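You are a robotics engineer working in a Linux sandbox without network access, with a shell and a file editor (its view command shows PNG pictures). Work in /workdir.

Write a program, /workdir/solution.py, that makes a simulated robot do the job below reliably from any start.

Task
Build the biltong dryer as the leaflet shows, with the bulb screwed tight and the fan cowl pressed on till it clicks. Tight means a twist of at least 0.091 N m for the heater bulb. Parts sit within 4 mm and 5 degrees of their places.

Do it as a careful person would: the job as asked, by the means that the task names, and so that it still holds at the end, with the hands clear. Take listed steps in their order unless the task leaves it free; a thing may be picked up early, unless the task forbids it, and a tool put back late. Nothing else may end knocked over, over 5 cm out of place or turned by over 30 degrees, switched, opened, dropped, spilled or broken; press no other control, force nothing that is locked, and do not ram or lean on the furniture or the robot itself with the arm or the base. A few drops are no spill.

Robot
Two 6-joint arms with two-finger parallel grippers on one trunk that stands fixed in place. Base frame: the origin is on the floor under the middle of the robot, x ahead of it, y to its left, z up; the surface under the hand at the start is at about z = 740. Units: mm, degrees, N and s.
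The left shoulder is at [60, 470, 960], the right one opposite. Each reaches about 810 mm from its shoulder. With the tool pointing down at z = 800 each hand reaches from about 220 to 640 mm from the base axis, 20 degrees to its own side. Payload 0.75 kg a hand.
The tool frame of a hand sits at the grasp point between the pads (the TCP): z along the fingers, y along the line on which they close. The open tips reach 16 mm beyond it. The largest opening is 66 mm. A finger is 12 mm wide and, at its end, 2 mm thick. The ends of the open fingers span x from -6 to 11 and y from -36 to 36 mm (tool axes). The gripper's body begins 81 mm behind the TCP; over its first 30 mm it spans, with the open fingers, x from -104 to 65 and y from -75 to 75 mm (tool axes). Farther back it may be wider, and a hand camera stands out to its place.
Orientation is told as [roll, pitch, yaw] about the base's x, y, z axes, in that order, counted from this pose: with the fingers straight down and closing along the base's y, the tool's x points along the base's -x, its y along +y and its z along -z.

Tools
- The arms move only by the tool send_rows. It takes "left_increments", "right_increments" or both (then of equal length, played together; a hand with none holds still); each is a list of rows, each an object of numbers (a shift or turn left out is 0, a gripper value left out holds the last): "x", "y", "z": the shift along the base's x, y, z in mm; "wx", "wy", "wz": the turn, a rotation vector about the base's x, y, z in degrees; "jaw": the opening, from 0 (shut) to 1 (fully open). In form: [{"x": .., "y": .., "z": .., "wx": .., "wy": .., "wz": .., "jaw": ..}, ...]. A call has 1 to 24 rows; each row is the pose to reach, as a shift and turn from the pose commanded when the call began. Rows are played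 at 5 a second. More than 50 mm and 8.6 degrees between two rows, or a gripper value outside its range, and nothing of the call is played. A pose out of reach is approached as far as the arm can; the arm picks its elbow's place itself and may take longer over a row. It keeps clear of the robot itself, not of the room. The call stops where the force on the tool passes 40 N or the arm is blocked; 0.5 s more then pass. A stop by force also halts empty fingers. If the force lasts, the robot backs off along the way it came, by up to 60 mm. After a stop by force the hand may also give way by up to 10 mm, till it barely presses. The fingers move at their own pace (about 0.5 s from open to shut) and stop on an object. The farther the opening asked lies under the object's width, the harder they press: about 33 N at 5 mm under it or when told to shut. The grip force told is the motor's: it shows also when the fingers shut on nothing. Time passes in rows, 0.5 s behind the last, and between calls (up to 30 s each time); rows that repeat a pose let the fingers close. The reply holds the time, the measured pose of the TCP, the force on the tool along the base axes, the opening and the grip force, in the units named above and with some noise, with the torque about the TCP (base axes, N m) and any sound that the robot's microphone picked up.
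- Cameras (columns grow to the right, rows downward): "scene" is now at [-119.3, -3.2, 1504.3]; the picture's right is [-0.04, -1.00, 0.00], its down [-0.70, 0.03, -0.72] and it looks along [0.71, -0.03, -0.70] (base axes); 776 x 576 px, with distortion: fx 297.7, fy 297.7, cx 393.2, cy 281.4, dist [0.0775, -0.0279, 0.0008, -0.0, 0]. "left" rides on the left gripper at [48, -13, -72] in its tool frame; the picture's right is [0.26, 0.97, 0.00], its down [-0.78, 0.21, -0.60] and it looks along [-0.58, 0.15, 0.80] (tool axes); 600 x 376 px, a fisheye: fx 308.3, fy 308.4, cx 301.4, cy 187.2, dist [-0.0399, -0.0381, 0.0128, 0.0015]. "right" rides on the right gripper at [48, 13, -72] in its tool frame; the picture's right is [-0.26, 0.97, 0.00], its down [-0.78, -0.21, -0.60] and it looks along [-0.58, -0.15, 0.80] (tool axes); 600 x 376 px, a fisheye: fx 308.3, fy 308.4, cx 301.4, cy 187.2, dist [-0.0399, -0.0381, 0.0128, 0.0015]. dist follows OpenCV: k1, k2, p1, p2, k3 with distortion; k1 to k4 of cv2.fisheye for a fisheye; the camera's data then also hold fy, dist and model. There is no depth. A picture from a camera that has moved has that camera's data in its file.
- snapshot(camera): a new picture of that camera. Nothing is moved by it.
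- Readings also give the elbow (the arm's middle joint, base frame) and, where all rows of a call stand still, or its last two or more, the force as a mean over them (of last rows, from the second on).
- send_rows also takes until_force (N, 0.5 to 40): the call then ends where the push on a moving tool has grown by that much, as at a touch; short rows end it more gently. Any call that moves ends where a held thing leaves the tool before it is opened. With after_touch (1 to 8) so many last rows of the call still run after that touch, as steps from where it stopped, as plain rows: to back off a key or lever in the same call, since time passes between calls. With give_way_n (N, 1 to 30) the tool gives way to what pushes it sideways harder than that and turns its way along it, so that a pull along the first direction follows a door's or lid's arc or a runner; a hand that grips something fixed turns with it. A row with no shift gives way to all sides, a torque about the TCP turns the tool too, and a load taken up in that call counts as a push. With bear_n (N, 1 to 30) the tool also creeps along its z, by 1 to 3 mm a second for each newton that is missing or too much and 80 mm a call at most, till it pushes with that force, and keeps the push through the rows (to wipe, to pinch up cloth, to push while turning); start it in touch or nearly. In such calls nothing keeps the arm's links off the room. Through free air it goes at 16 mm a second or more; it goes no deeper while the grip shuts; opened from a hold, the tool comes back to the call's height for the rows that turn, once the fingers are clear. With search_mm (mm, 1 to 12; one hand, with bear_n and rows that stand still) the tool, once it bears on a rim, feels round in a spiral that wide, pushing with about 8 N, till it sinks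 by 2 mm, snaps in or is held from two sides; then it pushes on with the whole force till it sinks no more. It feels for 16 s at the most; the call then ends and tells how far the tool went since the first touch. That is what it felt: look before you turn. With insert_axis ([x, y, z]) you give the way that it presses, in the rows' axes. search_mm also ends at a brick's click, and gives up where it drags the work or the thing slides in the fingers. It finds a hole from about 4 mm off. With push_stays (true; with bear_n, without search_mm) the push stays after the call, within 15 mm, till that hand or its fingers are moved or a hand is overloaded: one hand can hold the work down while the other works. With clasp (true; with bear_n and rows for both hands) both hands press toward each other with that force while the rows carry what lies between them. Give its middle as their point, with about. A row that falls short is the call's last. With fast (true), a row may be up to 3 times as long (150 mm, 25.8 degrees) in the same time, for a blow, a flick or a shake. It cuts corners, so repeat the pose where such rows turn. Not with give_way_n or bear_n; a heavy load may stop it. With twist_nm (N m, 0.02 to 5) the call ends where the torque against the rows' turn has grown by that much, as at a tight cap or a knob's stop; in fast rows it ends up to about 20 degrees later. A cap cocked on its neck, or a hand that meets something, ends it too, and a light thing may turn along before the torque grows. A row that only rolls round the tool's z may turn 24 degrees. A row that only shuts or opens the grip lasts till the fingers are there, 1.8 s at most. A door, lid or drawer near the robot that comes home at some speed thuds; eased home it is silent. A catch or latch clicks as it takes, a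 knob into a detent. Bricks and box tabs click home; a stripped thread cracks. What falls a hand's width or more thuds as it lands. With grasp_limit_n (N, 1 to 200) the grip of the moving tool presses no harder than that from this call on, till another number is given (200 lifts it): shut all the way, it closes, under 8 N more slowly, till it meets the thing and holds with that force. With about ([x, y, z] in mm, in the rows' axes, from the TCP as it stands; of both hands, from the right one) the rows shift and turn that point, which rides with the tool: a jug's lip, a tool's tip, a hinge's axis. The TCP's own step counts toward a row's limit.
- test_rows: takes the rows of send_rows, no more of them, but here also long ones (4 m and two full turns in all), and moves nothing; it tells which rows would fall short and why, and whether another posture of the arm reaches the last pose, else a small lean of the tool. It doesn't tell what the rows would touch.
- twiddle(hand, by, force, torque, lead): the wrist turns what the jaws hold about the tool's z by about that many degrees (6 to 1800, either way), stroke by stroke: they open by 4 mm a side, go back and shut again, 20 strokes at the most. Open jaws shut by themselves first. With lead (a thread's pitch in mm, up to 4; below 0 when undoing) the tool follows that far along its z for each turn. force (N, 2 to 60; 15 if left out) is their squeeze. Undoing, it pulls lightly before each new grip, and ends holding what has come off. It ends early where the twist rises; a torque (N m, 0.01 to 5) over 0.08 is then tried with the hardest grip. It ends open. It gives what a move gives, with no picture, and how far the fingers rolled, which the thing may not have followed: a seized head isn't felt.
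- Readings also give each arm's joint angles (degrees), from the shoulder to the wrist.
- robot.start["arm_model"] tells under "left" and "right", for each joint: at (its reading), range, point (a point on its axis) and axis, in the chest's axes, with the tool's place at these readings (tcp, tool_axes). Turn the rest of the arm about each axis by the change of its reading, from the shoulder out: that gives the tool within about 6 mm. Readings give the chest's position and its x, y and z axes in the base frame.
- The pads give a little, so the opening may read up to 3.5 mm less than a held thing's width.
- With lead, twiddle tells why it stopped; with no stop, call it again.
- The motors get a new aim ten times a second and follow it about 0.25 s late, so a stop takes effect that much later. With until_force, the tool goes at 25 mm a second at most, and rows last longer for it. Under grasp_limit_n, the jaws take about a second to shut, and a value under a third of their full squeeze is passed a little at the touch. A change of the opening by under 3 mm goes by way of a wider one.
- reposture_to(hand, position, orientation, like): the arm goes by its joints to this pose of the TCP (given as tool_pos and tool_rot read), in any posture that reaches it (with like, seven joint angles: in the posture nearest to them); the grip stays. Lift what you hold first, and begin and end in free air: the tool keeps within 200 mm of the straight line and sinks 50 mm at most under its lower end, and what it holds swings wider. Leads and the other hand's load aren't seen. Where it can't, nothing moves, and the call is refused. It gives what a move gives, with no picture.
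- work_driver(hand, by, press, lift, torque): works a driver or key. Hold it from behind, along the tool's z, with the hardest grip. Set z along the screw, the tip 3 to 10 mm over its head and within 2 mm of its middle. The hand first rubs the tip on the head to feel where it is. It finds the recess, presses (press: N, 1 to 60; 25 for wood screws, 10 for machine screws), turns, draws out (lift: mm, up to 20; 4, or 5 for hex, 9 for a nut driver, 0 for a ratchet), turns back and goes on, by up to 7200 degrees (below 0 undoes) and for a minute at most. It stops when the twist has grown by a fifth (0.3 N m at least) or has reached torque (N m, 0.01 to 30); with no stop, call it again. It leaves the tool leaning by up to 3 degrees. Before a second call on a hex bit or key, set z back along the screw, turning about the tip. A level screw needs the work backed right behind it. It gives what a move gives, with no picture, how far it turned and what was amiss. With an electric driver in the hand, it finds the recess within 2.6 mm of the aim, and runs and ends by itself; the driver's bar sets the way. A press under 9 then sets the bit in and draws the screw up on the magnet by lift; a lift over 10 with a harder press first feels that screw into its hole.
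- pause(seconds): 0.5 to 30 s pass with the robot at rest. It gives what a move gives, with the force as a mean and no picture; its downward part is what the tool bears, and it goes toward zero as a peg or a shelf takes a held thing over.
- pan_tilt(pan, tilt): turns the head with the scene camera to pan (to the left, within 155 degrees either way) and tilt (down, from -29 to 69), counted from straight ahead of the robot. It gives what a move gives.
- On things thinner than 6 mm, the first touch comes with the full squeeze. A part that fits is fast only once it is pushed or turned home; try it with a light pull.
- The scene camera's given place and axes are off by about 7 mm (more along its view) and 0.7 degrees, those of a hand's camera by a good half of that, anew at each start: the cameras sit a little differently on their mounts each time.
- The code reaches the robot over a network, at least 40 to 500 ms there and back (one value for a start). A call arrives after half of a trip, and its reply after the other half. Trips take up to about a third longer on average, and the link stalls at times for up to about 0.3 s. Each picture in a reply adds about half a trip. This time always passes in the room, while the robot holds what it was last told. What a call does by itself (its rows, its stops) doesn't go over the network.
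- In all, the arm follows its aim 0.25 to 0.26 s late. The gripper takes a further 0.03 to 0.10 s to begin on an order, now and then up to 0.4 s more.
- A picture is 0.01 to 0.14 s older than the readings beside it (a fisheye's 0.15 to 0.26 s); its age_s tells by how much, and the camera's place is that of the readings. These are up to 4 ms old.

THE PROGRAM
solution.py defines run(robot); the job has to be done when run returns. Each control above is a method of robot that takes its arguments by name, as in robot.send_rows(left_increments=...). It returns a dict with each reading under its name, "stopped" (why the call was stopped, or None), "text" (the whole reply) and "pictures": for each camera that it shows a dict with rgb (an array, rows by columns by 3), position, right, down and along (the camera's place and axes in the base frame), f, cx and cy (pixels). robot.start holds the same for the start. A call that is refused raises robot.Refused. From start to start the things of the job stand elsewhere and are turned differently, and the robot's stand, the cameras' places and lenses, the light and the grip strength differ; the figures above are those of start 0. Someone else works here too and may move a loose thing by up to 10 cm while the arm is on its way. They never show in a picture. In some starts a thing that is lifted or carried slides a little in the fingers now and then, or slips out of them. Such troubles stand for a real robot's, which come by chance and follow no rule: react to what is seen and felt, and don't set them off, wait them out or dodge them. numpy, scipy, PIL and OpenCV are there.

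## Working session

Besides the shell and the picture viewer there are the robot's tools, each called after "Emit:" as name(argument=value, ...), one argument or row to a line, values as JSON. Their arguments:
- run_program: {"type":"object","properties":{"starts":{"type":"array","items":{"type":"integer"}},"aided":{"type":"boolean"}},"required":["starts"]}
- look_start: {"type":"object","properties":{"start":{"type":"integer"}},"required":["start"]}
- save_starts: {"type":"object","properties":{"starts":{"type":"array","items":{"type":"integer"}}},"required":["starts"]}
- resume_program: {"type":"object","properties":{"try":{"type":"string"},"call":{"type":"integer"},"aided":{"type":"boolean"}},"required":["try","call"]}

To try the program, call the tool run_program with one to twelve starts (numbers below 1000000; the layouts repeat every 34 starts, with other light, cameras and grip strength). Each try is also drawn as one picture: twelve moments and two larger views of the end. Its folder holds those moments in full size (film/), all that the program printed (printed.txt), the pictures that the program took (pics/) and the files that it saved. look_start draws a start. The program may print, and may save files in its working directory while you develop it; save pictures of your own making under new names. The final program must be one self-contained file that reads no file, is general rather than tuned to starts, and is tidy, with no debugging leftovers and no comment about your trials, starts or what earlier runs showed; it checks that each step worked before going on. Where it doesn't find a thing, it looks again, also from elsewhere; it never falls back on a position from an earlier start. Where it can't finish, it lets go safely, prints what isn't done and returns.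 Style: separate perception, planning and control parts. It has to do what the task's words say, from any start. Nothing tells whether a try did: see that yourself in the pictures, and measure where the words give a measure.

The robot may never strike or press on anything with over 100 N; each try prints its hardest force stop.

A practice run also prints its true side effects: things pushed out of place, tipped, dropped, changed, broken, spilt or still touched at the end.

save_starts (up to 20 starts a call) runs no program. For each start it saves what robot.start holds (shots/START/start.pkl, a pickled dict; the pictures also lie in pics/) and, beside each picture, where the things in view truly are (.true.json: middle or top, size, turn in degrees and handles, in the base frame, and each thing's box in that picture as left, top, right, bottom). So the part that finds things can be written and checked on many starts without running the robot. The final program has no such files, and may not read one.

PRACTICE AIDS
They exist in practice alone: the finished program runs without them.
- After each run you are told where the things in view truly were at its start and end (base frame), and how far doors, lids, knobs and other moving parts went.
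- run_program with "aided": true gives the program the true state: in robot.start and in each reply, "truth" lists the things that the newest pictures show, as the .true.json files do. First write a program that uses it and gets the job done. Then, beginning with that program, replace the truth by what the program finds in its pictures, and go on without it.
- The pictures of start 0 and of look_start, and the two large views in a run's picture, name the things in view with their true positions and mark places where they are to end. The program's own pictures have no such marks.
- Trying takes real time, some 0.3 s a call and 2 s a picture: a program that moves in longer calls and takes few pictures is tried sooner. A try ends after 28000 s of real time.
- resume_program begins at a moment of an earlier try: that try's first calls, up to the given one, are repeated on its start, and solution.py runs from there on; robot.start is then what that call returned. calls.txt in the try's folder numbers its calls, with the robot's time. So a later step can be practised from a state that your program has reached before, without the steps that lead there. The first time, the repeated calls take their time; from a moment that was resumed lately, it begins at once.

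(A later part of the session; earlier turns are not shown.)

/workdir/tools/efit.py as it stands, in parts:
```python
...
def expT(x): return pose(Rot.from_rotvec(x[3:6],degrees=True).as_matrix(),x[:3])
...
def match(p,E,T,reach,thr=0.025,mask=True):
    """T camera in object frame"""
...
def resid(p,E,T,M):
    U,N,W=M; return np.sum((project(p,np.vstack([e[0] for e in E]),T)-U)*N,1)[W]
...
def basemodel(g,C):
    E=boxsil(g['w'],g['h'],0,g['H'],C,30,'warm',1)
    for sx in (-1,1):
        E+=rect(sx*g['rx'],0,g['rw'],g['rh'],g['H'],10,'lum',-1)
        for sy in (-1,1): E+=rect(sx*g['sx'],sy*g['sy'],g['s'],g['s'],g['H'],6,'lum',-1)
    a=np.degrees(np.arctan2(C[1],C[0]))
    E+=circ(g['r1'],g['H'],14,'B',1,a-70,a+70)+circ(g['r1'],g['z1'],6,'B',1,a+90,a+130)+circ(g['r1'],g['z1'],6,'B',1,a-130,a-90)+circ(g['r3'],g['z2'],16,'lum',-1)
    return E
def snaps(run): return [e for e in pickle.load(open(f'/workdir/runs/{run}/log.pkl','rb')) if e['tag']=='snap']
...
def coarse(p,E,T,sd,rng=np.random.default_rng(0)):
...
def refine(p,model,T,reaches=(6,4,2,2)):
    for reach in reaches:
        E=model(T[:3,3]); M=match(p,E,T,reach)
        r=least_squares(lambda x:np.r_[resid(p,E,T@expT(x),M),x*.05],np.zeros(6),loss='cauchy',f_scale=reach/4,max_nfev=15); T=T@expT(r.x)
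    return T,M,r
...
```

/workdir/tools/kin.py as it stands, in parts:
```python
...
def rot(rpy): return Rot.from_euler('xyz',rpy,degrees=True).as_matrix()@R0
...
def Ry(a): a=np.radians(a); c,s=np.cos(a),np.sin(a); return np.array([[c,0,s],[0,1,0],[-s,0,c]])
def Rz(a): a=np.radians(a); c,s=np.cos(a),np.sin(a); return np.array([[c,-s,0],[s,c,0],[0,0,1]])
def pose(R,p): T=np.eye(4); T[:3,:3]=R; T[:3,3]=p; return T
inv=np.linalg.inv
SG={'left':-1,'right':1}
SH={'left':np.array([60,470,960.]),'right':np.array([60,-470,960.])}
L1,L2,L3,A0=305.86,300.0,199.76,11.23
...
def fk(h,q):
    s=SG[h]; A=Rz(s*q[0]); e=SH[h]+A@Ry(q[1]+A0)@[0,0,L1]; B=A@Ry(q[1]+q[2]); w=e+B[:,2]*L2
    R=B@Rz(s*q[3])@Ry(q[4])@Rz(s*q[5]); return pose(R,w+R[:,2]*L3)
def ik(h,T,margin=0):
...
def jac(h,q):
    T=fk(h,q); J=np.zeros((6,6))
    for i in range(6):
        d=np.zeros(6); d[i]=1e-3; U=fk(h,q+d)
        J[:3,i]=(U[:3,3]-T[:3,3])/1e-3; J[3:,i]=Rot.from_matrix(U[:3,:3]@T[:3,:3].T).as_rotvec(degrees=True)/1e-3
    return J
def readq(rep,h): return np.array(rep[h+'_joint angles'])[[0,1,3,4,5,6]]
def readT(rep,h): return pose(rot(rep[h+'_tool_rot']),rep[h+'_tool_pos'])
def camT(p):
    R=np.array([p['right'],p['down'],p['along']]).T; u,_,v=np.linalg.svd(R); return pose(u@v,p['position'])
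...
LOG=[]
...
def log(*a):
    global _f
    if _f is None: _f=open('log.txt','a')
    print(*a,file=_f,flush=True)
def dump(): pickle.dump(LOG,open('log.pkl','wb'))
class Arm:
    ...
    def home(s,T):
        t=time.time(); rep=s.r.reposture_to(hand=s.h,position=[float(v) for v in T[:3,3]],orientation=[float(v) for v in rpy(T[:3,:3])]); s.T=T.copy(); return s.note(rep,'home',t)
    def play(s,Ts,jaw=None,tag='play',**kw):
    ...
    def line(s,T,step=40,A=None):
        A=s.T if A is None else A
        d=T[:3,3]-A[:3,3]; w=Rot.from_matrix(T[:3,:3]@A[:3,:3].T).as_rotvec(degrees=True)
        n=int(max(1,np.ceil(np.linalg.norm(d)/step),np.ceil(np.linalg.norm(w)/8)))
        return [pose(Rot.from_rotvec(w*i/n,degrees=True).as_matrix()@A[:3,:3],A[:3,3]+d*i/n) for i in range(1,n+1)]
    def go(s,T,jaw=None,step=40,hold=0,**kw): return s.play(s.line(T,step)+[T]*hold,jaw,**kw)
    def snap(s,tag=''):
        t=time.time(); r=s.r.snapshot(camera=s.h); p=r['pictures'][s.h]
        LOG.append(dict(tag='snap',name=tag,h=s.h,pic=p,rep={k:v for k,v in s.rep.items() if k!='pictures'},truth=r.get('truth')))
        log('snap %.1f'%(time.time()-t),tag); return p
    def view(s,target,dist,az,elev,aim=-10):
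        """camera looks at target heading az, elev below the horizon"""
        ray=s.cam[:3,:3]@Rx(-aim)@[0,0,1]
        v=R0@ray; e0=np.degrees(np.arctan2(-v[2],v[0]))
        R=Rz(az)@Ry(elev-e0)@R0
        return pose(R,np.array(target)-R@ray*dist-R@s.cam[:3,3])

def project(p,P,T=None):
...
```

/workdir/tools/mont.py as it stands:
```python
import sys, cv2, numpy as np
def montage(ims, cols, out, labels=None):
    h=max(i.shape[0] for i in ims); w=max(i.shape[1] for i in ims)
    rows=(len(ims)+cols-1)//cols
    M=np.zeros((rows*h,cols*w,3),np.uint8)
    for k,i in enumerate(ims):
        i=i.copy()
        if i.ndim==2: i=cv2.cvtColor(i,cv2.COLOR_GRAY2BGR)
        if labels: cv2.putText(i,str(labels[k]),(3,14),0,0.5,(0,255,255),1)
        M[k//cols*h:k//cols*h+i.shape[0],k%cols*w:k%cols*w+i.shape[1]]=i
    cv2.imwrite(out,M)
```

```bash
cd /workdir; cat >> tools/kin.py <<'E'
def frames(h,q):
    s=SG[h]; A=Rz(s*q[0]); e=SH[h]+A@Ry(q[1]+A0)@[0,0,L1]; B=A@Ry(q[1]+q[2]); w=e+B[:,2]*L2; C=B@Rz(s*q[3]); R=C@Ry(q[4])@Rz(s*q[5])
    return [SH[h],SH[h],e,e,w,w],[s*A[:,2],A[:,1],A[:,1],s*B[:,2],C[:,1],s*R[:,2]],R
def grav(h,q):
    P,A,R=frames(h,q); ms=[(0.8,P[0]+(P[2]-P[0])*.68,2),(0.75,P[2]+(P[4]-P[2])*.6,3),(0.9,P[4]+R[:,2]*90,6)]
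    return np.array([sum(np.dot(A[j],np.cross(c-P[j],[0,0,-9.81*m]))/1000 for m,c,k in ms if j<k) for j in range(6)])
def tau(rep,h):
    q=ik(h,readT(rep,h)); J=jac(h,q); return J[:3].T@rep[h+'_ft_force']*57.296/1000+J[3:].T@rep[h+'_ft_torque']
E
cat > /tmp/d.py <<'E'
import sys; sys.path.insert(0,'/workdir/tools')
from kin import *
np.set_printoptions(precision=3)
for s in (6,7,14,19):
    L=[e for e in pickle.load(open(f'/workdir/runs/007_start{s}/log.pkl','rb')) if e['tag']=='play'][:-17]
    h=L[0]['h']; Q=np.array([ik(h,readT(e['rep'],h)) for e in L]); C=np.array([ik(h,e['cmd']) for e in L]); T=np.array([tau(e['rep'],h) for e in L]); G=np.array([grav(h,q) for q in Q])
    print(s,'q vs reading',(Q-[readq(e['rep'],h) for e in L]).std(0))
    for j in range(6):
        A=np.c_[(C-Q)[:,j],G[:,j],np.ones(len(L))]; x=np.linalg.lstsq(A,T[:,j],rcond=1e-6)[0]
        d=np.r_[0,np.diff(Q[:,j])]; k=abs(d)>1; sg=np.sign(d)
        B=np.c_[sg,sg*abs(G[:,j]),G[:,j],np.ones(len(L))][k]; y=np.linalg.lstsq(B,(C-Q)[k,j],rcond=1e-6)[0]
        print('  j',j,'tau=[e,g,1]',x,'res %.3f'%(A@x-T[:,j]).std(),'| e=[sg,sg|g|,g,1]',y,'res %.3f'%(B@y-(C-Q)[k,j]).std(),'g %.1f..%.1f'%(G[:,j].min(),G[:,j].max()))
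E
python3 /tmp/d.py
```

```text
6 q vs reading [0.037 0.041 0.055 0.051 0.057 0.053]
  j 0 tau=[e,g,1] [-2.281  0.    -0.051] res 0.691 | e=[sg,sg|g|,g,1] [0.123 0.    0.    0.012] res 0.070 g 0.0..0.0
  j 1 tau=[e,g,1] [ 0.335  0.351 -1.918] res 1.077 | e=[sg,sg|g|,g,1] [ 0.235  0.104 -0.121 -0.459] res 0.149 g 5.8..9.7
  j 2 tau=[e,g,1] [-8.392 -4.836 15.729] res 2.181 | e=[sg,sg|g|,g,1] [-2.685  0.812 -0.495  1.588] res 0.258 g 3.5..4.0
  j 3 tau=[e,g,1] [-0.159  0.376  0.016] res 0.187 | e=[sg,sg|g|,g,1] [ 0.117 -0.766 -1.257  0.015] res 0.113 g -0.4..0.4
  j 4 tau=[e,g,1] [5.906 3.61  0.384] res 2.422 | e=[sg,sg|g|,g,1] [ 0.14  -0.042 -1.202 -0.111] res 0.222 g -0.2..0.2
  j 5 tau=[e,g,1] [-0.079  0.    -0.006] res 0.031 | e=[sg,sg|g|,g,1] [ 0.265 -0.    -0.     0.016] res 0.146 g -0.0..0.0
7 q vs reading [0.032 0.04  0.058 0.045 0.061 0.046]
  j 0 tau=[e,g,1] [-2.571  0.    -0.045] res 0.798 | e=[sg,sg|g|,g,1] [ 0.134  0.     0.    -0.001] res 0.078 g 0.0..0.0
  j 1 tau=[e,g,1] [ 0.028  0.46  -3.319] res 1.276 | e=[sg,sg|g|,g,1] [-0.031  0.152 -0.143 -0.239] res 0.150 g 6.1..9.6
  j 2 tau=[e,g,1] [ -6.001   6.986 -29.185] res 3.033 | e=[sg,sg|g|,g,1] [ 1.299 -0.241  0.251 -1.455] res 0.311 g 3.6..4.0
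  j 3 tau=[e,g,1] [-0.109  0.324  0.012] res 0.192 | e=[sg,sg|g|,g,1] [ 0.12  -0.081 -0.682 -0.027] res 0.125 g -0.4..0.4
  j 4 tau=[e,g,1] [ 3.417 -6.512 -0.366] res 2.764 | e=[sg,sg|g|,g,1] [0.081 2.317 1.342 0.125] res 0.209 g -0.2..0.2
  j 5 tau=[e,g,1] [-0.048  0.     0.006] res 0.036 | e=[sg,sg|g|,g,1] [ 0.23  -0.     0.     0.059] res 0.158 g -0.0..0.0
14 q vs reading [0.038 0.047 0.07  0.045 0.059 0.051]
  j 0 tau=[e,g,1] [-2.166  0.     0.034] res 0.696 | e=[sg,sg|g|,g,1] [0.166 0.    0.    0.032] res 0.092 g 0.0..0.0
  j 1 tau=[e,g,1] [0.334 0.043 0.62 ] res 1.496 | e=[sg,sg|g|,g,1] [ 0.594  0.081 -0.138 -0.362] res 0.192 g 6.4..9.9
  j 2 tau=[e,g,1] [ -4.842  15.297 -60.1  ] res 2.948 | e=[sg,sg|g|,g,1] [-5.804  1.567 -2.149  8.194] res 0.370 g 3.7..4.0
  j 3 tau=[e,g,1] [-0.304 -0.138 -0.016] res 0.159 | e=[sg,sg|g|,g,1] [ 0.153 -0.144 -0.665 -0.009] res 0.114 g -0.1..0.4
  j 4 tau=[e,g,1] [ 5.567 -7.753  0.483] res 2.399 | e=[sg,sg|g|,g,1] [ 0.253  1.778  1.49  -0.029] res 0.290 g -0.1..0.2
  j 5 tau=[e,g,1] [-0.089  0.    -0.004] res 0.046 | e=[sg,sg|g|,g,1] [ 0.24   0.    -0.     0.063] res 0.161 g -0.0..0.0
19 q vs reading [0.037 0.041 0.058 0.054 0.053 0.046]
  j 0 tau=[e,g,1] [-2.149  0.     0.039] res 0.720 | e=[sg,sg|g|,g,1] [0.147 0.    0.    0.02 ] res 0.075 g 0.0..0.0
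  j 1 tau=[e,g,1] [ 0.214  1.086 -8.187] res 1.038 | e=[sg,sg|g|,g,1] [ 1.003  0.025 -0.185  0.114] res 0.133 g 6.4..9.6
  j 2 tau=[e,g,1] [ -7.314   6.094 -25.682] res 2.940 | e=[sg,sg|g|,g,1] [ 0.641 -0.077 -0.397  1.132] res 0.286 g 3.6..4.0
  j 3 tau=[e,g,1] [-0.19   0.2    0.005] res 0.172 | e=[sg,sg|g|,g,1] [ 0.117  0.225 -0.61   0.045] res 0.162 g -0.4..0.4
  j 4 tau=[e,g,1] [4.009 0.324 0.076] res 2.948 | e=[sg,sg|g|,g,1] [ 0.31  -1.447 -1.276  0.016] res 0.206 g -0.2..0.2
  j 5 tau=[e,g,1] [-0.08   0.    -0.001] res 0.039 | e=[sg,sg|g|,g,1] [ 0.262 -0.     0.     0.015] res 0.159 g -0.0..0.0
```

```bash
cd /workdir; cat > /tmp/d.py <<'E'
import sys; sys.path.insert(0,'/workdir/tools')
from kin import *
np.set_printoptions(precision=2)
for s in (6,14):
    L=[e for e in pickle.load(open(f'/workdir/runs/007_start{s}/log.pkl','rb')) if e['tag']=='play'][:-17]
    h=L[0]['h']; Q=np.array([ik(h,readT(e['rep'],h)) for e in L]); C=np.array([ik(h,e['cmd']) for e in L]); G=np.array([grav(h,q) for q in Q]); E=C-Q
    F=np.array([e['rep'][h+'_ft_force'] for e in L]); M=np.array([e['rep'][h+'_ft_torque'] for e in L])
    Js=[jac(h,q)*np.array([.0573]*3+[1]*3)[:,None] for q in Q]
    for name,fn in dict(full=lambda J:inv(J).T,damp=lambda J:inv(J@J.T+.001*np.eye(6))@J,damp2=lambda J:inv(J@J.T+.0025*np.eye(6))@J,pinv=lambda J:np.vstack([np.linalg.pinv(J[:3]).T,np.linalg.pinv(J[3:]).T]),blk=lambda J:np.block([[inv(J[:3,:3]).T,np.zeros((3,3))],[np.zeros((3,3)),inv(J[3:,3:]).T]])).items():
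        A=np.array([np.c_[fn(J)*e,(fn(J)*g)[:,1:5],np.eye(6)] for J,e,g in zip(Js,E,G)])
        for sl,Y in ((slice(0,3),F),(slice(3,6),M)):
            a=A[:,sl].reshape(-1,16); x=np.linalg.lstsq(a,Y.ravel(),rcond=1e-8)[0]; print(s,name,x[:10],(a@x-Y.ravel()).reshape(-1,3).std(0),Y.std(0))
E
python3 /tmp/d.py
```

```text
6 full [-1.76 -2.78 -1.9   1.9   1.49  0.05  0.11  0.18  2.49  7.09] [4.17 3.87 2.39] [10.59 10.58  2.61]
6 full [-0.41 -0.09  0.06 -0.04 -0.38  0.02  0.27  0.31  1.39  1.69] [0.17 0.17 0.06] [0.21 0.2  0.06]
6 damp [-1.35 -2.86 -2.33  3.42  1.47  0.18  0.9   1.32  7.35  6.23] [4.05 3.84 2.34] [10.59 10.58  2.61]
6 damp [-0.41 -0.1   0.05 -0.04 -0.38  0.01  0.47  0.57  2.27  2.51] [0.17 0.17 0.05] [0.21 0.2  0.06]
6 damp2 [-0.96 -2.96 -2.93  4.87  1.39  0.32  1.37  2.08 13.15  5.1 ] [4.   3.88 2.35] [10.59 10.58  2.61]
6 damp2 [-0.42 -0.11  0.03 -0.04 -0.4  -0.    0.58  0.72  2.73  3.04] [0.17 0.16 0.05] [0.21 0.2  0.06]
6 pinv [ -3.43  -2.01 -16.57  -2.71  -6.93   0.     0.15  -1.58  -1.01  -0.55] [5.01 5.27 2.72] [10.59 10.58  2.61]
6 pinv [-0.46 -0.19 -0.01 -0.08 -1.34 -0.28  0.38 -0.71  0.35  3.77] [0.17 0.17 0.05] [0.21 0.2  0.06]
6 blk [-2.58 -1.35 -5.76  0.    0.   -0.    1.41  1.2   0.    0.  ] [5.19 5.24 4.01] [10.59 10.58  2.61]
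6 blk [ 0.   -0.   -0.   -0.06 -0.54 -0.06  0.   -0.    0.23  0.38] [0.18 0.18 0.05] [0.21 0.2  0.06]
14 full [-0.51 -2.93 -0.32  4.01 -0.31 -0.41  1.8   2.99 44.56  6.27] [4.31 5.19 2.73] [10.3  14.24  2.92]
14 full [-0.34 -0.15  0.07 -0.15 -0.25 -0.04  0.14  0.2   0.99  1.33] [0.23 0.18 0.06] [0.31 0.22 0.08]
14 damp [-0.18 -3.04 -0.42  4.74 -0.76 -0.43  0.91  2.04 52.42  4.5 ] [4.29 5.22 2.67] [10.3  14.24  2.92]
14 damp [-0.38 -0.17  0.08 -0.15 -0.27 -0.04 -0.05 -0.03  0.27  0.66] [0.23 0.18 0.06] [0.31 0.22 0.08]
14 damp2 [-0.34 -3.12 -0.7   5.28 -1.25 -0.35 -1.35 -0.91 63.29  2.06] [4.38 5.28 2.79] [10.3  14.24  2.92]
14 damp2 [-0.44 -0.18  0.1  -0.14 -0.29 -0.03 -0.24 -0.29 -0.47 -0.07] [0.23 0.19 0.05] [0.31 0.22 0.08]
14 pinv [ -1.27  -2.71 -10.26  -5.09  -1.66  -0.     3.67   5.82  -6.07  -2.53] [6.19 8.24 4.1 ] [10.3  14.24  2.92]
14 pinv [-0.05 -0.34 -0.29 -0.23 -1.23 -0.22 -0.02 -0.24  0.21  2.86] [0.23 0.19 0.06] [0.31 0.22 0.08]
14 blk [ 0.1  -2.36 -2.29 -0.   -0.   -0.    3.85  6.65  0.    0.  ] [4.98 6.97 5.66] [10.3  14.24  2.92]
14 blk [ 0.    0.    0.   -0.22 -0.54 -0.08  0.    0.    0.31  1.45] [0.24 0.19 0.07] [0.31 0.22 0.08]
```

```bash
cd /workdir; cat > solution.py <<'E'
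import sys; sys.path.insert(0,'/workdir/tools')
from kin import *
def jmove(a,q,**kw):
    h=a.h; q0=ik(h,a.T); n=int(max(1,np.ceil(max(abs(q-q0)[:3].max()/3,abs(q-q0).sum()/8))))
    return a.play([fk(h,q0+(q-q0)*i/n) for i in range(1,n+1)]+[fk(h,q)]*2,**kw)
def creep(robot,l,T):
    rng=np.random.default_rng(2); h='left'
    l.home(T); q0=ik(h,T)
    for i in range(110):
        q=ik(h,readT(l.rep,h)); g=grav(h,q)
        band=np.array([.2,.3+.12*g[1],.75,.3,.35,.35]); sag=np.array([0,.14*g[1]+.3,.45,.8*g[3],.8*g[4],0])
        u=np.clip(rng.uniform(-1,1,6)-(q-q0)*.3,-1.1,1.1)
        l.play([fk(h,q-sag+u*band)],tag='c'); l.play([l.T]*(1 if i%2 else 5),tag='c')
    l.home(readT(l.rep,h)); l.home(l.T)
def run(robot):
    t0=time.time(); rng=np.random.default_rng(1); s=int(os.getcwd().split('start')[-1])
    b=[t for t in robot.start['truth'] if t['name']=='dryer base'][0]; c=np.array(b['centre'])
    l=Arm(robot,'left'); r=Arm(robot,'right')
    HR=pose(rot([0,0,10]),[300,-400,1060]); HL=pose(rot([0,0,-10]),[300,400,1060])
    r.home(HR); l.home(HL)
    if s==6: creep(robot,l,pose(rot([0,0,-40]),[380,150,860]))
    if s==7: creep(robot,l,pose(rot([0,-30,-70]),[400,130,1090]))
    if s==0:
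        LOG.append(dict(tag='scene',pic=robot.snapshot(camera='scene')['pictures']['scene']))
        for a,H in ((l,HL),(r,HR)):
            h=a.h; n=0; az0=np.degrees(np.arctan2(*(c-SH[h])[1::-1]))
            while n<9:
                T=a.view(c+np.r_[rng.uniform(-30,30,2),0],rng.uniform(240,340),az0+rng.uniform(-80,80),rng.uniform(40,85))
                T=T@pose(Rz(rng.uniform(-25,25)),[0,0,0]); q=ik(h,T,5)
                if q is None or T[2,3]<(975 if h=='right' else 930) or q[4]<30 or q[2]<35: continue
                jmove(a,q); a.snap('rand'); n+=1
            a.home(H)
        P=np.array([300,0,880.]); l.home(pose(rot([0,0,-60]),P+[0,0,100])); l.go(pose(rot([0,0,-60]),P)); q0=ik('left',l.T)
        r.home(r.view(P+[0,0,50],260,65,25,aim=-12))
        for q6 in (-170,-135,-90,-45,0,45,90,135,170):
            q0[5]=q6; jmove(l,q0); r.rep=l.rep; r.snap('grip')
        r.go(r.view(P+[0,0,20],190,65,0,aim=-14),hold=2)
        for q6 in (145,100,55,10,-35,-80,-125):
            q0[5]=q6; jmove(l,q0); r.rep=l.rep; r.snap('grip')
        r.go(r.view(P+[0,0,130],300,65,0,aim=-10),hold=2)
        for q6 in (-125,-35,55):
            q0[5]=q6; jmove(l,q0,jaw=0); r.rep=l.rep; r.snap('grip')
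    dump()
    print(time.time()-t0)
E
```

```text
(no output)
```

Emit:
run_program(
  starts=[0,6,7],
  aided=true,
)

```text
start 0: the program ran to its end; ended at 135 s after 86 calls; force stops 0; side effects: none; picture: runs/008_start0/film.png
truly, at the start (base frame, mm): dryer base middle [495.0, 11.0, 765.0], turned -88.0 degrees; corner post middle [585.0, -200.0, 845.0], turned -90.0 degrees; corner post middle [585.0, -260.0, 845.0], turned -90.0 degrees; corner post middle [585.0, -320.0, 845.0], turned -90.0 degrees; corner post middle [585.0, -380.0, 845.0], turned -90.0 degrees; notched pane middle [649.0, 240.0, 837.0], turned -80.0 degrees; mesh panel middle [571.0, 226.0, 837.0], turned -80.0 degrees; notched pane middle [689.0, 247.0, 837.0], turned -80.0 degrees; mesh panel middle [610.0, 233.0, 837.0], turned -80.0 degrees; hanging rod middle [648.0, -123.0, 745.0], turned 85.0 degrees; hanging rod middle [524.0, -183.0, 745.0], turned 92.0 degrees; hanging rod middle [368.0, -274.0, 745.0], turned 105.0 degrees; bulb shield middle [416.0, -459.0, 773.0], turned -170.0 degrees; drip dish middle [335.0, -81.0, 749.0], turned -174.0 degrees; drip dish middle [331.0, -333.0, 749.0], turned -14.0 degrees; dryer lid middle [387.0, 274.0, 754.0], turned -95.0 degrees
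truly, at the end (base frame, mm): dryer base middle [495.0, 11.0, 765.0], turned -88.0 degrees; corner post middle [585.0, -200.0, 845.0], turned -90.0 degrees; corner post middle [585.0, -260.0, 845.0], turned -90.0 degrees; corner post middle [585.0, -320.0, 845.0], turned -90.0 degrees; corner post middle [585.0, -380.0, 845.0], turned -90.0 degrees; notched pane middle [649.0, 240.0, 837.0], turned -80.0 degrees; mesh panel middle [571.0, 226.0, 837.0], turned -80.0 degrees; notched pane middle [689.0, 247.0, 837.0], turned -80.0 degrees; mesh panel middle [610.0, 233.0, 837.0], turned -80.0 degrees; hanging rod middle [648.0, -123.0, 745.0], turned 85.0 degrees; hanging rod middle [524.0, -183.0, 745.0], turned 92.0 degrees; hanging rod middle [368.0, -274.0, 745.0], turned 105.0 degrees; bulb shield middle [416.0, -459.0, 773.0], turned -170.0 degrees; drip dish middle [335.0, -81.0, 749.0], turned -174.0 degrees; drip dish middle [331.0, -333.0, 749.0], turned -14.0 degrees; dryer lid middle [387.0, 274.0, 754.0], turned -95.0 degrees
241.21573185920715

start 6: the program ran to its end; ended at 324 s after 225 calls; force stops 0; side effects: none; picture: runs/008_start6/film.png
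truly, at the start (base frame, mm): dryer base middle [433.0, 130.0, 765.0], turned -89.0 degrees; corner post middle [564.0, -95.0, 845.0], turned -78.0 degrees; corner post middle [577.0, -154.0, 845.0], turned -78.0 degrees; corner post middle [590.0, -213.0, 845.0], turned -78.0 degrees; corner post middle [602.0, -271.0, 845.0], turned -78.0 degrees; notched pane middle [528.0, 417.0, 837.0], turned -83.0 degrees; mesh panel middle [448.0, 407.0, 837.0], turned -83.0 degrees; notched pane middle [567.0, 422.0, 837.0], turned -83.0 degrees; mesh panel middle [488.0, 412.0, 837.0], turned -83.0 degrees; hanging rod middle [306.0, -278.0, 745.0], turned 69.0 degrees; hanging rod middle [256.0, -73.0, 763.0], turned 125.0 degrees; hanging rod middle [596.0, 137.0, 745.0], turned -157.0 degrees; bulb shield middle [507.0, -434.0, 773.0], turned 170.0 degrees; drip dish middle [252.0, -85.0, 749.0], turned -12.0 degrees; drip dish middle [292.0, -195.0, 749.0], turned 0.0 degrees; dryer lid middle [321.0, 422.0, 754.0], turned -87.0 degrees
truly, at the end (base frame, mm): dryer base middle [433.0, 130.0, 765.0], turned -89.0 degrees; corner post middle [564.0, -95.0, 845.0], turned -78.0 degrees; corner post middle [577.0, -154.0, 845.0], turned -78.0 degrees; corner post middle [590.0, -213.0, 845.0], turned -78.0 degrees; corner post middle [602.0, -271.0, 845.0], turned -78.0 degrees; notched pane middle [528.0, 417.0, 837.0], turned -83.0 degrees; mesh panel middle [448.0, 407.0, 837.0], turned -83.0 degrees; notched pane middle [567.0, 422.0, 837.0], turned -83.0 degrees; mesh panel middle [488.0, 412.0, 837.0], turned -83.0 degrees; hanging rod middle [306.0, -278.0, 745.0], turned 69.0 degrees; hanging rod middle [256.0, -73.0, 763.0], turned 125.0 degrees; hanging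 rod middle [596.0, 137.0, 745.0], turned -157.0 degrees; bulb shield middle [507.0, -434.0, 773.0], turned 170.0 degrees; drip dish middle [252.0, -85.0, 749.0], turned -12.0 degrees; drip dish middle [292.0, -195.0, 749.0], turned 0.0 degrees; dryer lid middle [321.0, 422.0, 754.0], turned -87.0 degrees
405.0016288757324

start 7: the program ran to its end; ended at 275 s after 225 calls; force stops 0; side effects: none; picture: runs/008_start7/film.png
truly, at the start (base frame, mm): dryer base middle [470.0, 150.0, 765.0], turned -90.0 degrees; corner post middle [618.0, -44.0, 845.0], turned -79.0 degrees; corner post middle [629.0, -103.0, 845.0], turned -79.0 degrees; corner post middle [640.0, -162.0, 845.0], turned -79.0 degrees; corner post middle [652.0, -221.0, 845.0], turned -79.0 degrees; notched pane middle [562.0, 480.0, 837.0], turned -89.0 degrees; mesh panel middle [482.0, 479.0, 837.0], turned -89.0 degrees; notched pane middle [602.0, 480.0, 837.0], turned -89.0 degrees; mesh panel middle [522.0, 479.0, 837.0], turned -89.0 degrees; hanging rod middle [649.0, 76.0, 745.0], turned -32.0 degrees; hanging rod middle [381.0, -79.0, 752.0], turned 155.0 degrees; hanging rod middle [364.0, -345.0, 745.0], turned -148.0 degrees; bulb shield middle [556.0, -353.0, 773.0], turned -28.0 degrees; drip dish middle [319.0, 24.0, 749.0], turned -63.0 degrees; drip dish middle [319.0, -209.0, 749.0], turned -47.0 degrees; dryer lid middle [350.0, 428.0, 754.0], turned -88.0 degrees
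truly, at the end (base frame, mm): dryer base middle [470.0, 150.0, 765.0], turned -90.0 degrees; corner post middle [618.0, -44.0, 845.0], turned -79.0 degrees; corner post middle [629.0, -103.0, 845.0], turned -79.0 degrees; corner post middle [640.0, -162.0, 845.0], turned -79.0 degrees; corner post middle [652.0, -221.0, 845.0], turned -79.0 degrees; notched pane middle [562.0, 480.0, 837.0], turned -89.0 degrees; mesh panel middle [482.0, 479.0, 837.0], turned -89.0 degrees; notched pane middle [602.0, 480.0, 837.0], turned -89.0 degrees; mesh panel middle [522.0, 479.0, 837.0], turned -89.0 degrees; hanging rod middle [649.0, 76.0, 745.0], turned -32.0 degrees; hanging rod middle [381.0, -79.0, 752.0], turned 155.0 degrees; hanging rod middle [364.0, -345.0, 745.0], turned -148.0 degrees; bulb shield middle [556.0, -353.0, 773.0], turned -28.0 degrees; drip dish middle [319.0, 24.0, 749.0], turned -63.0 degrees; drip dish middle [319.0, -209.0, 749.0], turned -47.0 degrees; dryer lid middle [350.0, 428.0, 754.0], turned -88.0 degrees
349.6745536327362
```

```bash
cd /workdir; cat > /tmp/d.py <<'E'
import sys; sys.path.insert(0,'/workdir/tools')
from kin import *
from mont import *
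ims=[]
for s in (6,7):
    A=pickle.load(open(f'/workdir/runs/008_start{s}/log.pkl','rb')); L=[e for e in A if e['tag']=='c']
    h='left'; Q=np.array([ik(h,readT(e['rep'],h)) for e in L]); C=np.array([ik(h,e['cmd']) for e in L]); t=np.array([e['rep']['clock'] for e in L])
    print('g',grav(h,Q[0]),'dt',np.diff(t)[:4], 'home',[e['rep']['clock'] for e in A[-3:]])
    for j in range(6):
        im=np.full((300,300,3),255,np.uint8); e=C[1:,j]-Q[:-1,j]; d=np.diff(Q[:,j]); c=np.round(np.mean(e),1); W=[.3,1.5,1,.5,.5,.5][j]
        cv2.line(im,(0,150),(300,150),(200,200,200)); cv2.line(im,(150,0),(150,300),(200,200,200))
        for k,(a,b,dt) in enumerate(zip(e,d,np.diff(t))): cv2.circle(im,(int(150+(a-c)/W*150),int(150-b/min(W,.6)*150)),2,(255,0,0) if k%2 else (0,0,255) if k%4==0 else (0,160,0),-1)
        cv2.putText(im,f'j{j} c{c} W{W}',(3,14),0,.5,(0,0,0)); ims.append(im)
montage(ims,6,'/workdir/view/b.png')
S=[e for e in pickle.load(open('runs/008_start0/log.pkl','rb')) if e['tag']=='snap' and e['name']=='grip']
montage([S[i]['pic']['rgb'][::-1,::-1,::-1][:,100:500] for i in (0,2,4,6,9,10,11,12,13,16,17,18)],4,'view/a.png')
E
python3 /tmp/d.py
```

```text
g [ 0.    7.52  3.45  0.   -0.02  0.  ] dt [2.  1.4 1.3 1.2] home [321.1, 322.4, 323.7]
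g [ 0.    6.31  4.29 -0.2   0.31  0.  ] dt [1.8 1.  1.  1. ] home [273.2, 274.2, 275.2]
```

View /workdir/view/b.png

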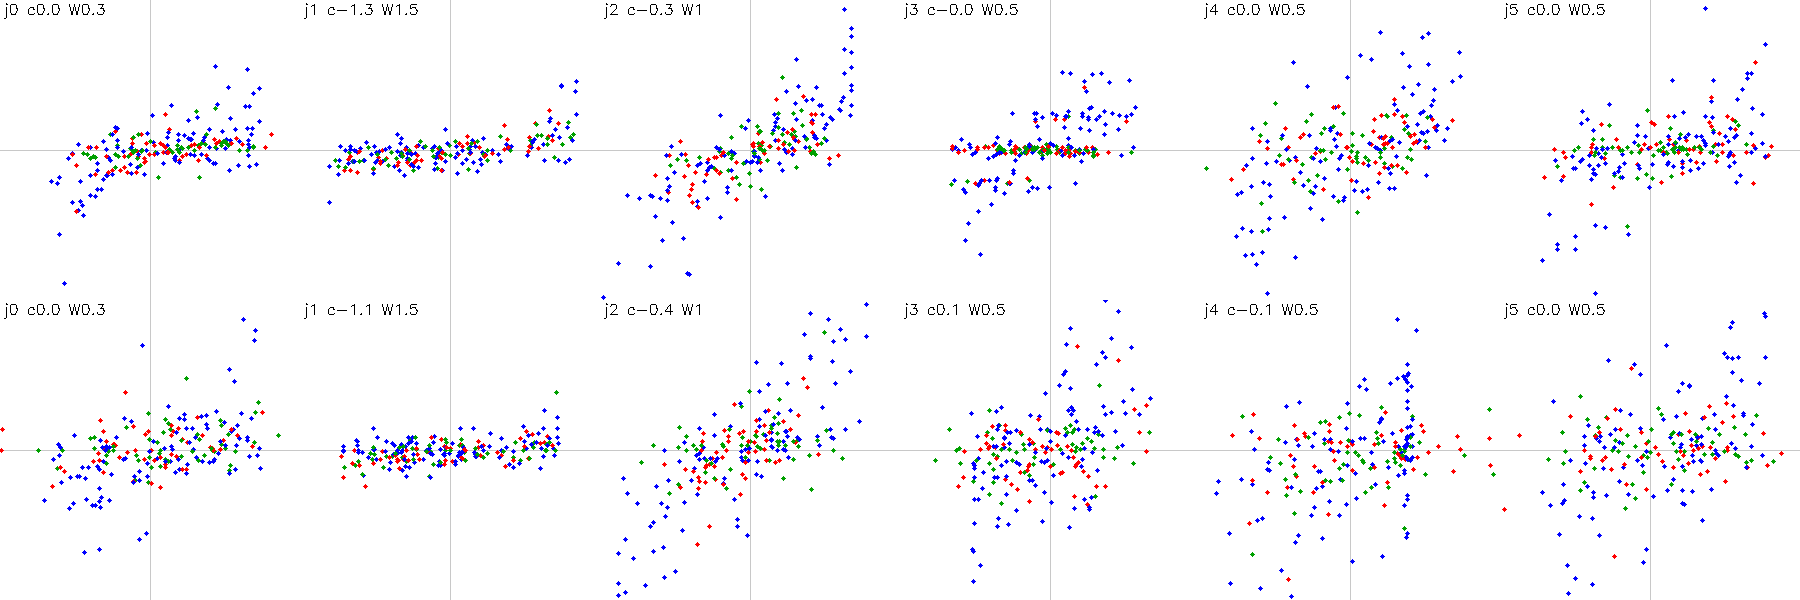

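View /workdir/view/a.png

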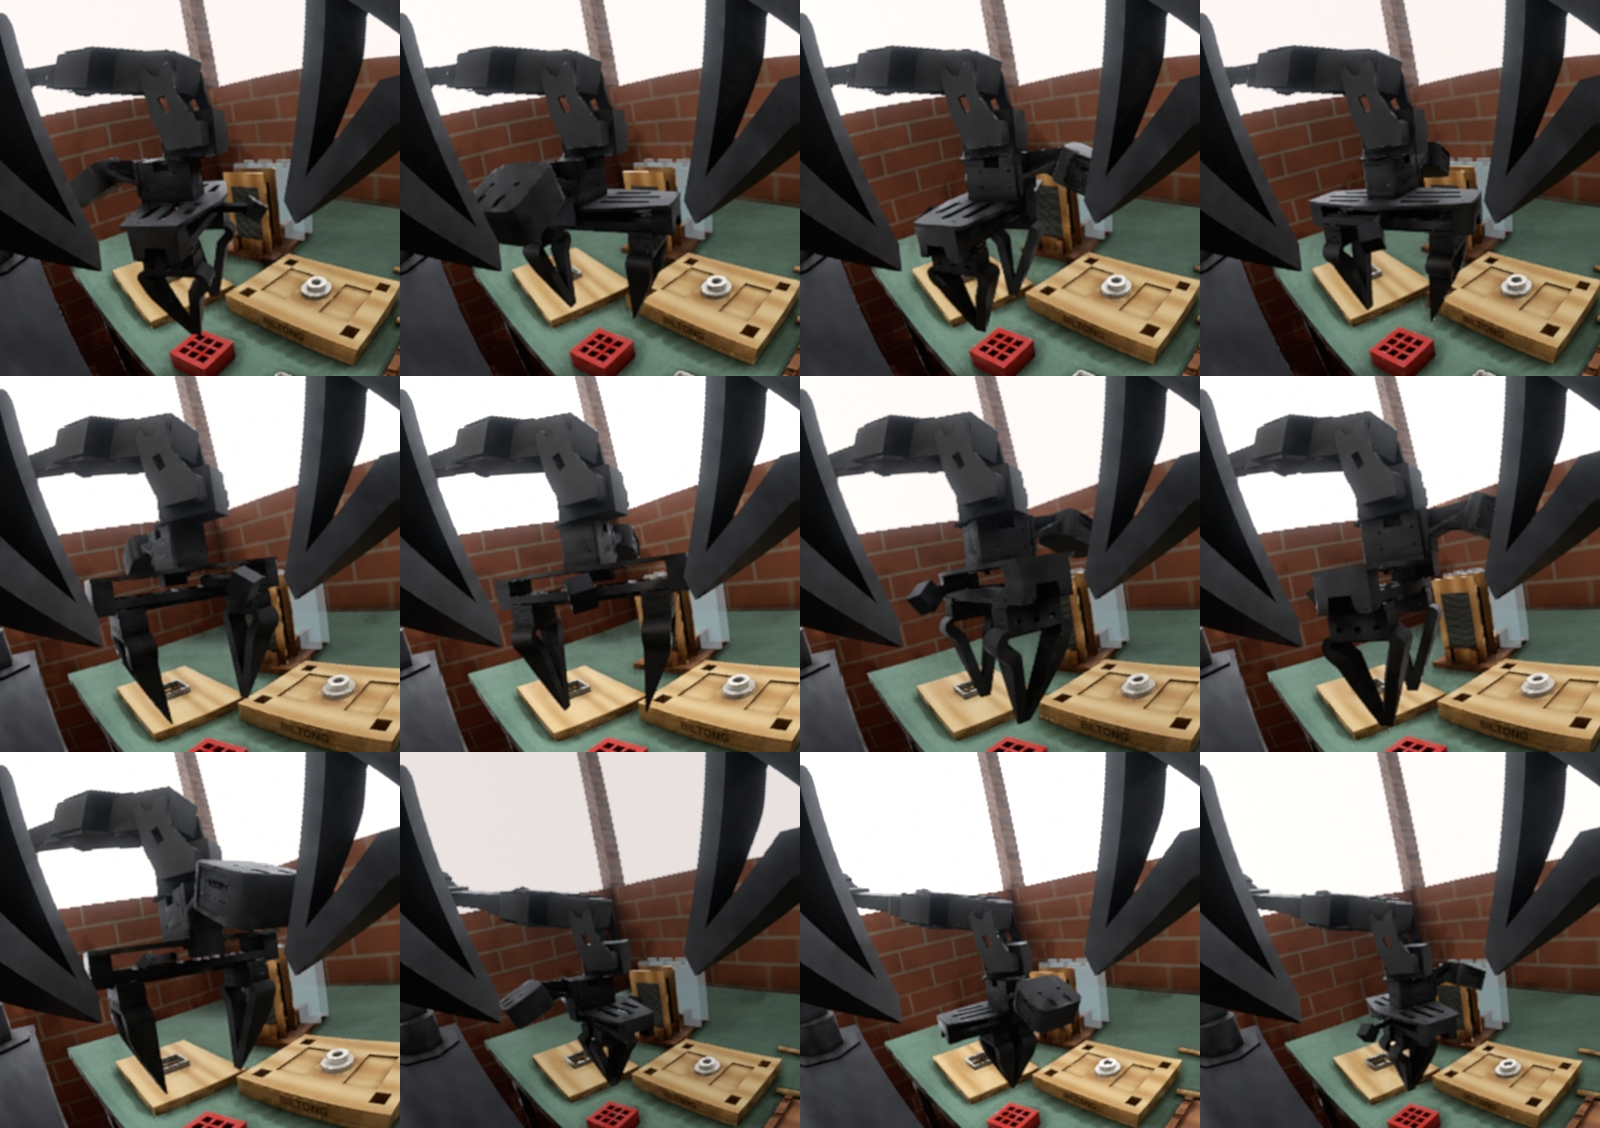

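```bash
cd /workdir; cat >> tools/efit.py <<'E'
def chans(p):
    if '_ch' not in p:
        f=p['rgb'].astype(np.float32); r,g,b=f[...,0],f[...,1],f[...,2]
        p['_ch']=dict(lum=(r+g+b)/765,warm=(r-.5*g-.5*b)/200,B=b/255,R=r/255,red=(r-g)/255,G=g/255)
    return p['_ch']
GB=dict(w=230,h=160,H=30,rx=54,rw=48.8,rh=78.8,sx=90,sy=55,s=21,r1=22.4,z1=39.3,r3=7.5,z2=46.8)
def calcam(c,p):
    h,X,x=c; return fk(h,ik(h,camT(p)@inv(X))+x[:6])@X@expT(x[6:12])
def contrast(p,M):
    U,N,W=M; l=[cv2.remap(chans(p)['lum'],*(U+N*k).T.astype(np.float32)[:,None],cv2.INTER_LINEAR)[0] for k in (2,-2)]; return ((l[0]-l[1])/(l[0]+l[1]+1e-6))[W]
E
cat > /tmp/c.py <<'E'
import sys; sys.path.insert(0,'/workdir/tools')
from efit import *
S=[e for e in snaps('008_start0') if e['name']=='rand']+snaps('006_start0')[8:13]; B=pose(Rz(-88),[495,11,740]); X={}
for h in SG:
    x=np.mean([inv(readT(e['rep'],h))@camT(e['pic']) for e in S if e['h']==h],0); u,_,v=np.linalg.svd(x[:3,:3]); x[:3,:3]=u@v; X[h]=x
for e in S:
    p=e['pic']; T=inv(B)@camT(p); T=coarse(p,basemodel(GB,T[:3,3]),T,np.array([8,8,8,3,3,3.])); T,M,r=refine(p,lambda C:basemodel(GB,C),T)
    e['E']=basemodel(GB,T[:3,3]); e['M']=match(p,e['E'],T,2); e['c']=contrast(p,e['M'])
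def un(x): return {h:(h,X[h],x[13*i:13*i+13]) for i,h in enumerate(SG)},B@expT(np.r_[x[26:29],0,0,x[29]])
def res(x):
    C,b=un(x); return [resid(e['pic'],e['E'],inv(b)@calcam(C[e['h']],e['pic']),e['M'])-e['c']*C[e['h']][2][12] for e in S]
w=np.r_[([.1]*6+[.05]*3+[2]*3+[.1])*2,2,2,30,2]
x=least_squares(lambda x:np.r_[np.concatenate(res(x)),x*w],np.zeros(30),max_nfev=4).x
x=least_squares(lambda x:np.r_[np.concatenate(res(x)),x*w],x,loss='soft_l1',f_scale=.3,max_nfev=10).x
C,b=un(x); print([round(float(np.median(abs(r))),2) for r in res(x)]); print(x[:13],x[13:26],x[26:],sep='\n')
pickle.dump(C,open('/workdir/view/cal0.pkl','wb'))
# carve gripper
G=[e for e in snaps('008_start0') if e['name']=='grip'][:16]
ax=[np.arange(-125,85,1.5),np.arange(-90,90,1.5),np.arange(-150,25,1.5)]; V=np.stack(np.meshgrid(*ax,indexing='ij'),-1).astype(np.float32); cnt=np.zeros(V.shape[:3],np.uint8)
for e in G:
    p=e['pic']; f=p['rgb'].astype(int); m=((f.max(2)-f.min(2)<12+f.max(2)*.06)&(f.max(2)<190))
    Tl=fk('left',ik('left',readT(e['rep'],'left'))+C['left'][2][:6]); T=inv(Tl)@calcam(C['right'],p)
    u=np.round(project(p,V,T)).astype(int); cnt+=~m[np.clip(u[...,1],0,375),np.clip(u[...,0],0,599)]
O=cnt<=1; ims=[]
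for a,b,A in ((0,2,O.any(1)),(1,2,O.any(0)),(0,1,O[:,:,ax[2]>-100].any(2))):
    im=cv2.cvtColor(cv2.resize((255-A.T*150).astype(np.uint8),None,fx=6,fy=6,interpolation=0),cv2.COLOR_GRAY2BGR)
    for v in range(-160,100,20):
        X0=int((v-ax[a][0]+.75)*4); Y0=int((v-ax[b][0]+.75)*4); cv2.line(im,(X0,0),(X0,999),(255,100,0)); cv2.line(im,(0,Y0),(999,Y0),(255,100,0)); cv2.putText(im,str(v),(X0,12),0,.4,(0,0,255)); cv2.putText(im,str(v),(0,Y0),0,.4,(0,0,255))
    ims.append(im)
montage([cv2.resize(i,None,fx=.75,fy=.75,interpolation=cv2.INTER_AREA) for i in ims],3,'/workdir/view/a.png')
E
time OMP_NUM_THREADS=1 python3 /tmp/c.py
```

```text
[0.52, 0.2, 0.17, 0.25, 0.32, 0.24, 0.89, 0.21, 0.17, 0.18, 0.2, 0.14, 0.22, 0.16, 0.17, 0.21, 0.17, 0.26, 0.26, 0.28, 0.31, 0.27, 0.4]
[-1.48 -0.21  0.02  3.99  0.94 -1.    3.59  0.72 -0.69 -0.12 -0.27 -0.13  0.38]
[-0.31  0.62 -0.64  0.58  0.46 -1.63 -1.82 -2.46 -1.57 -0.76  0.25  0.12  0.55]
[ 0.14 -1.08  0.   -0.08]
real	0m15.800s
user	0m13.337s
sys	0m2.444s
```

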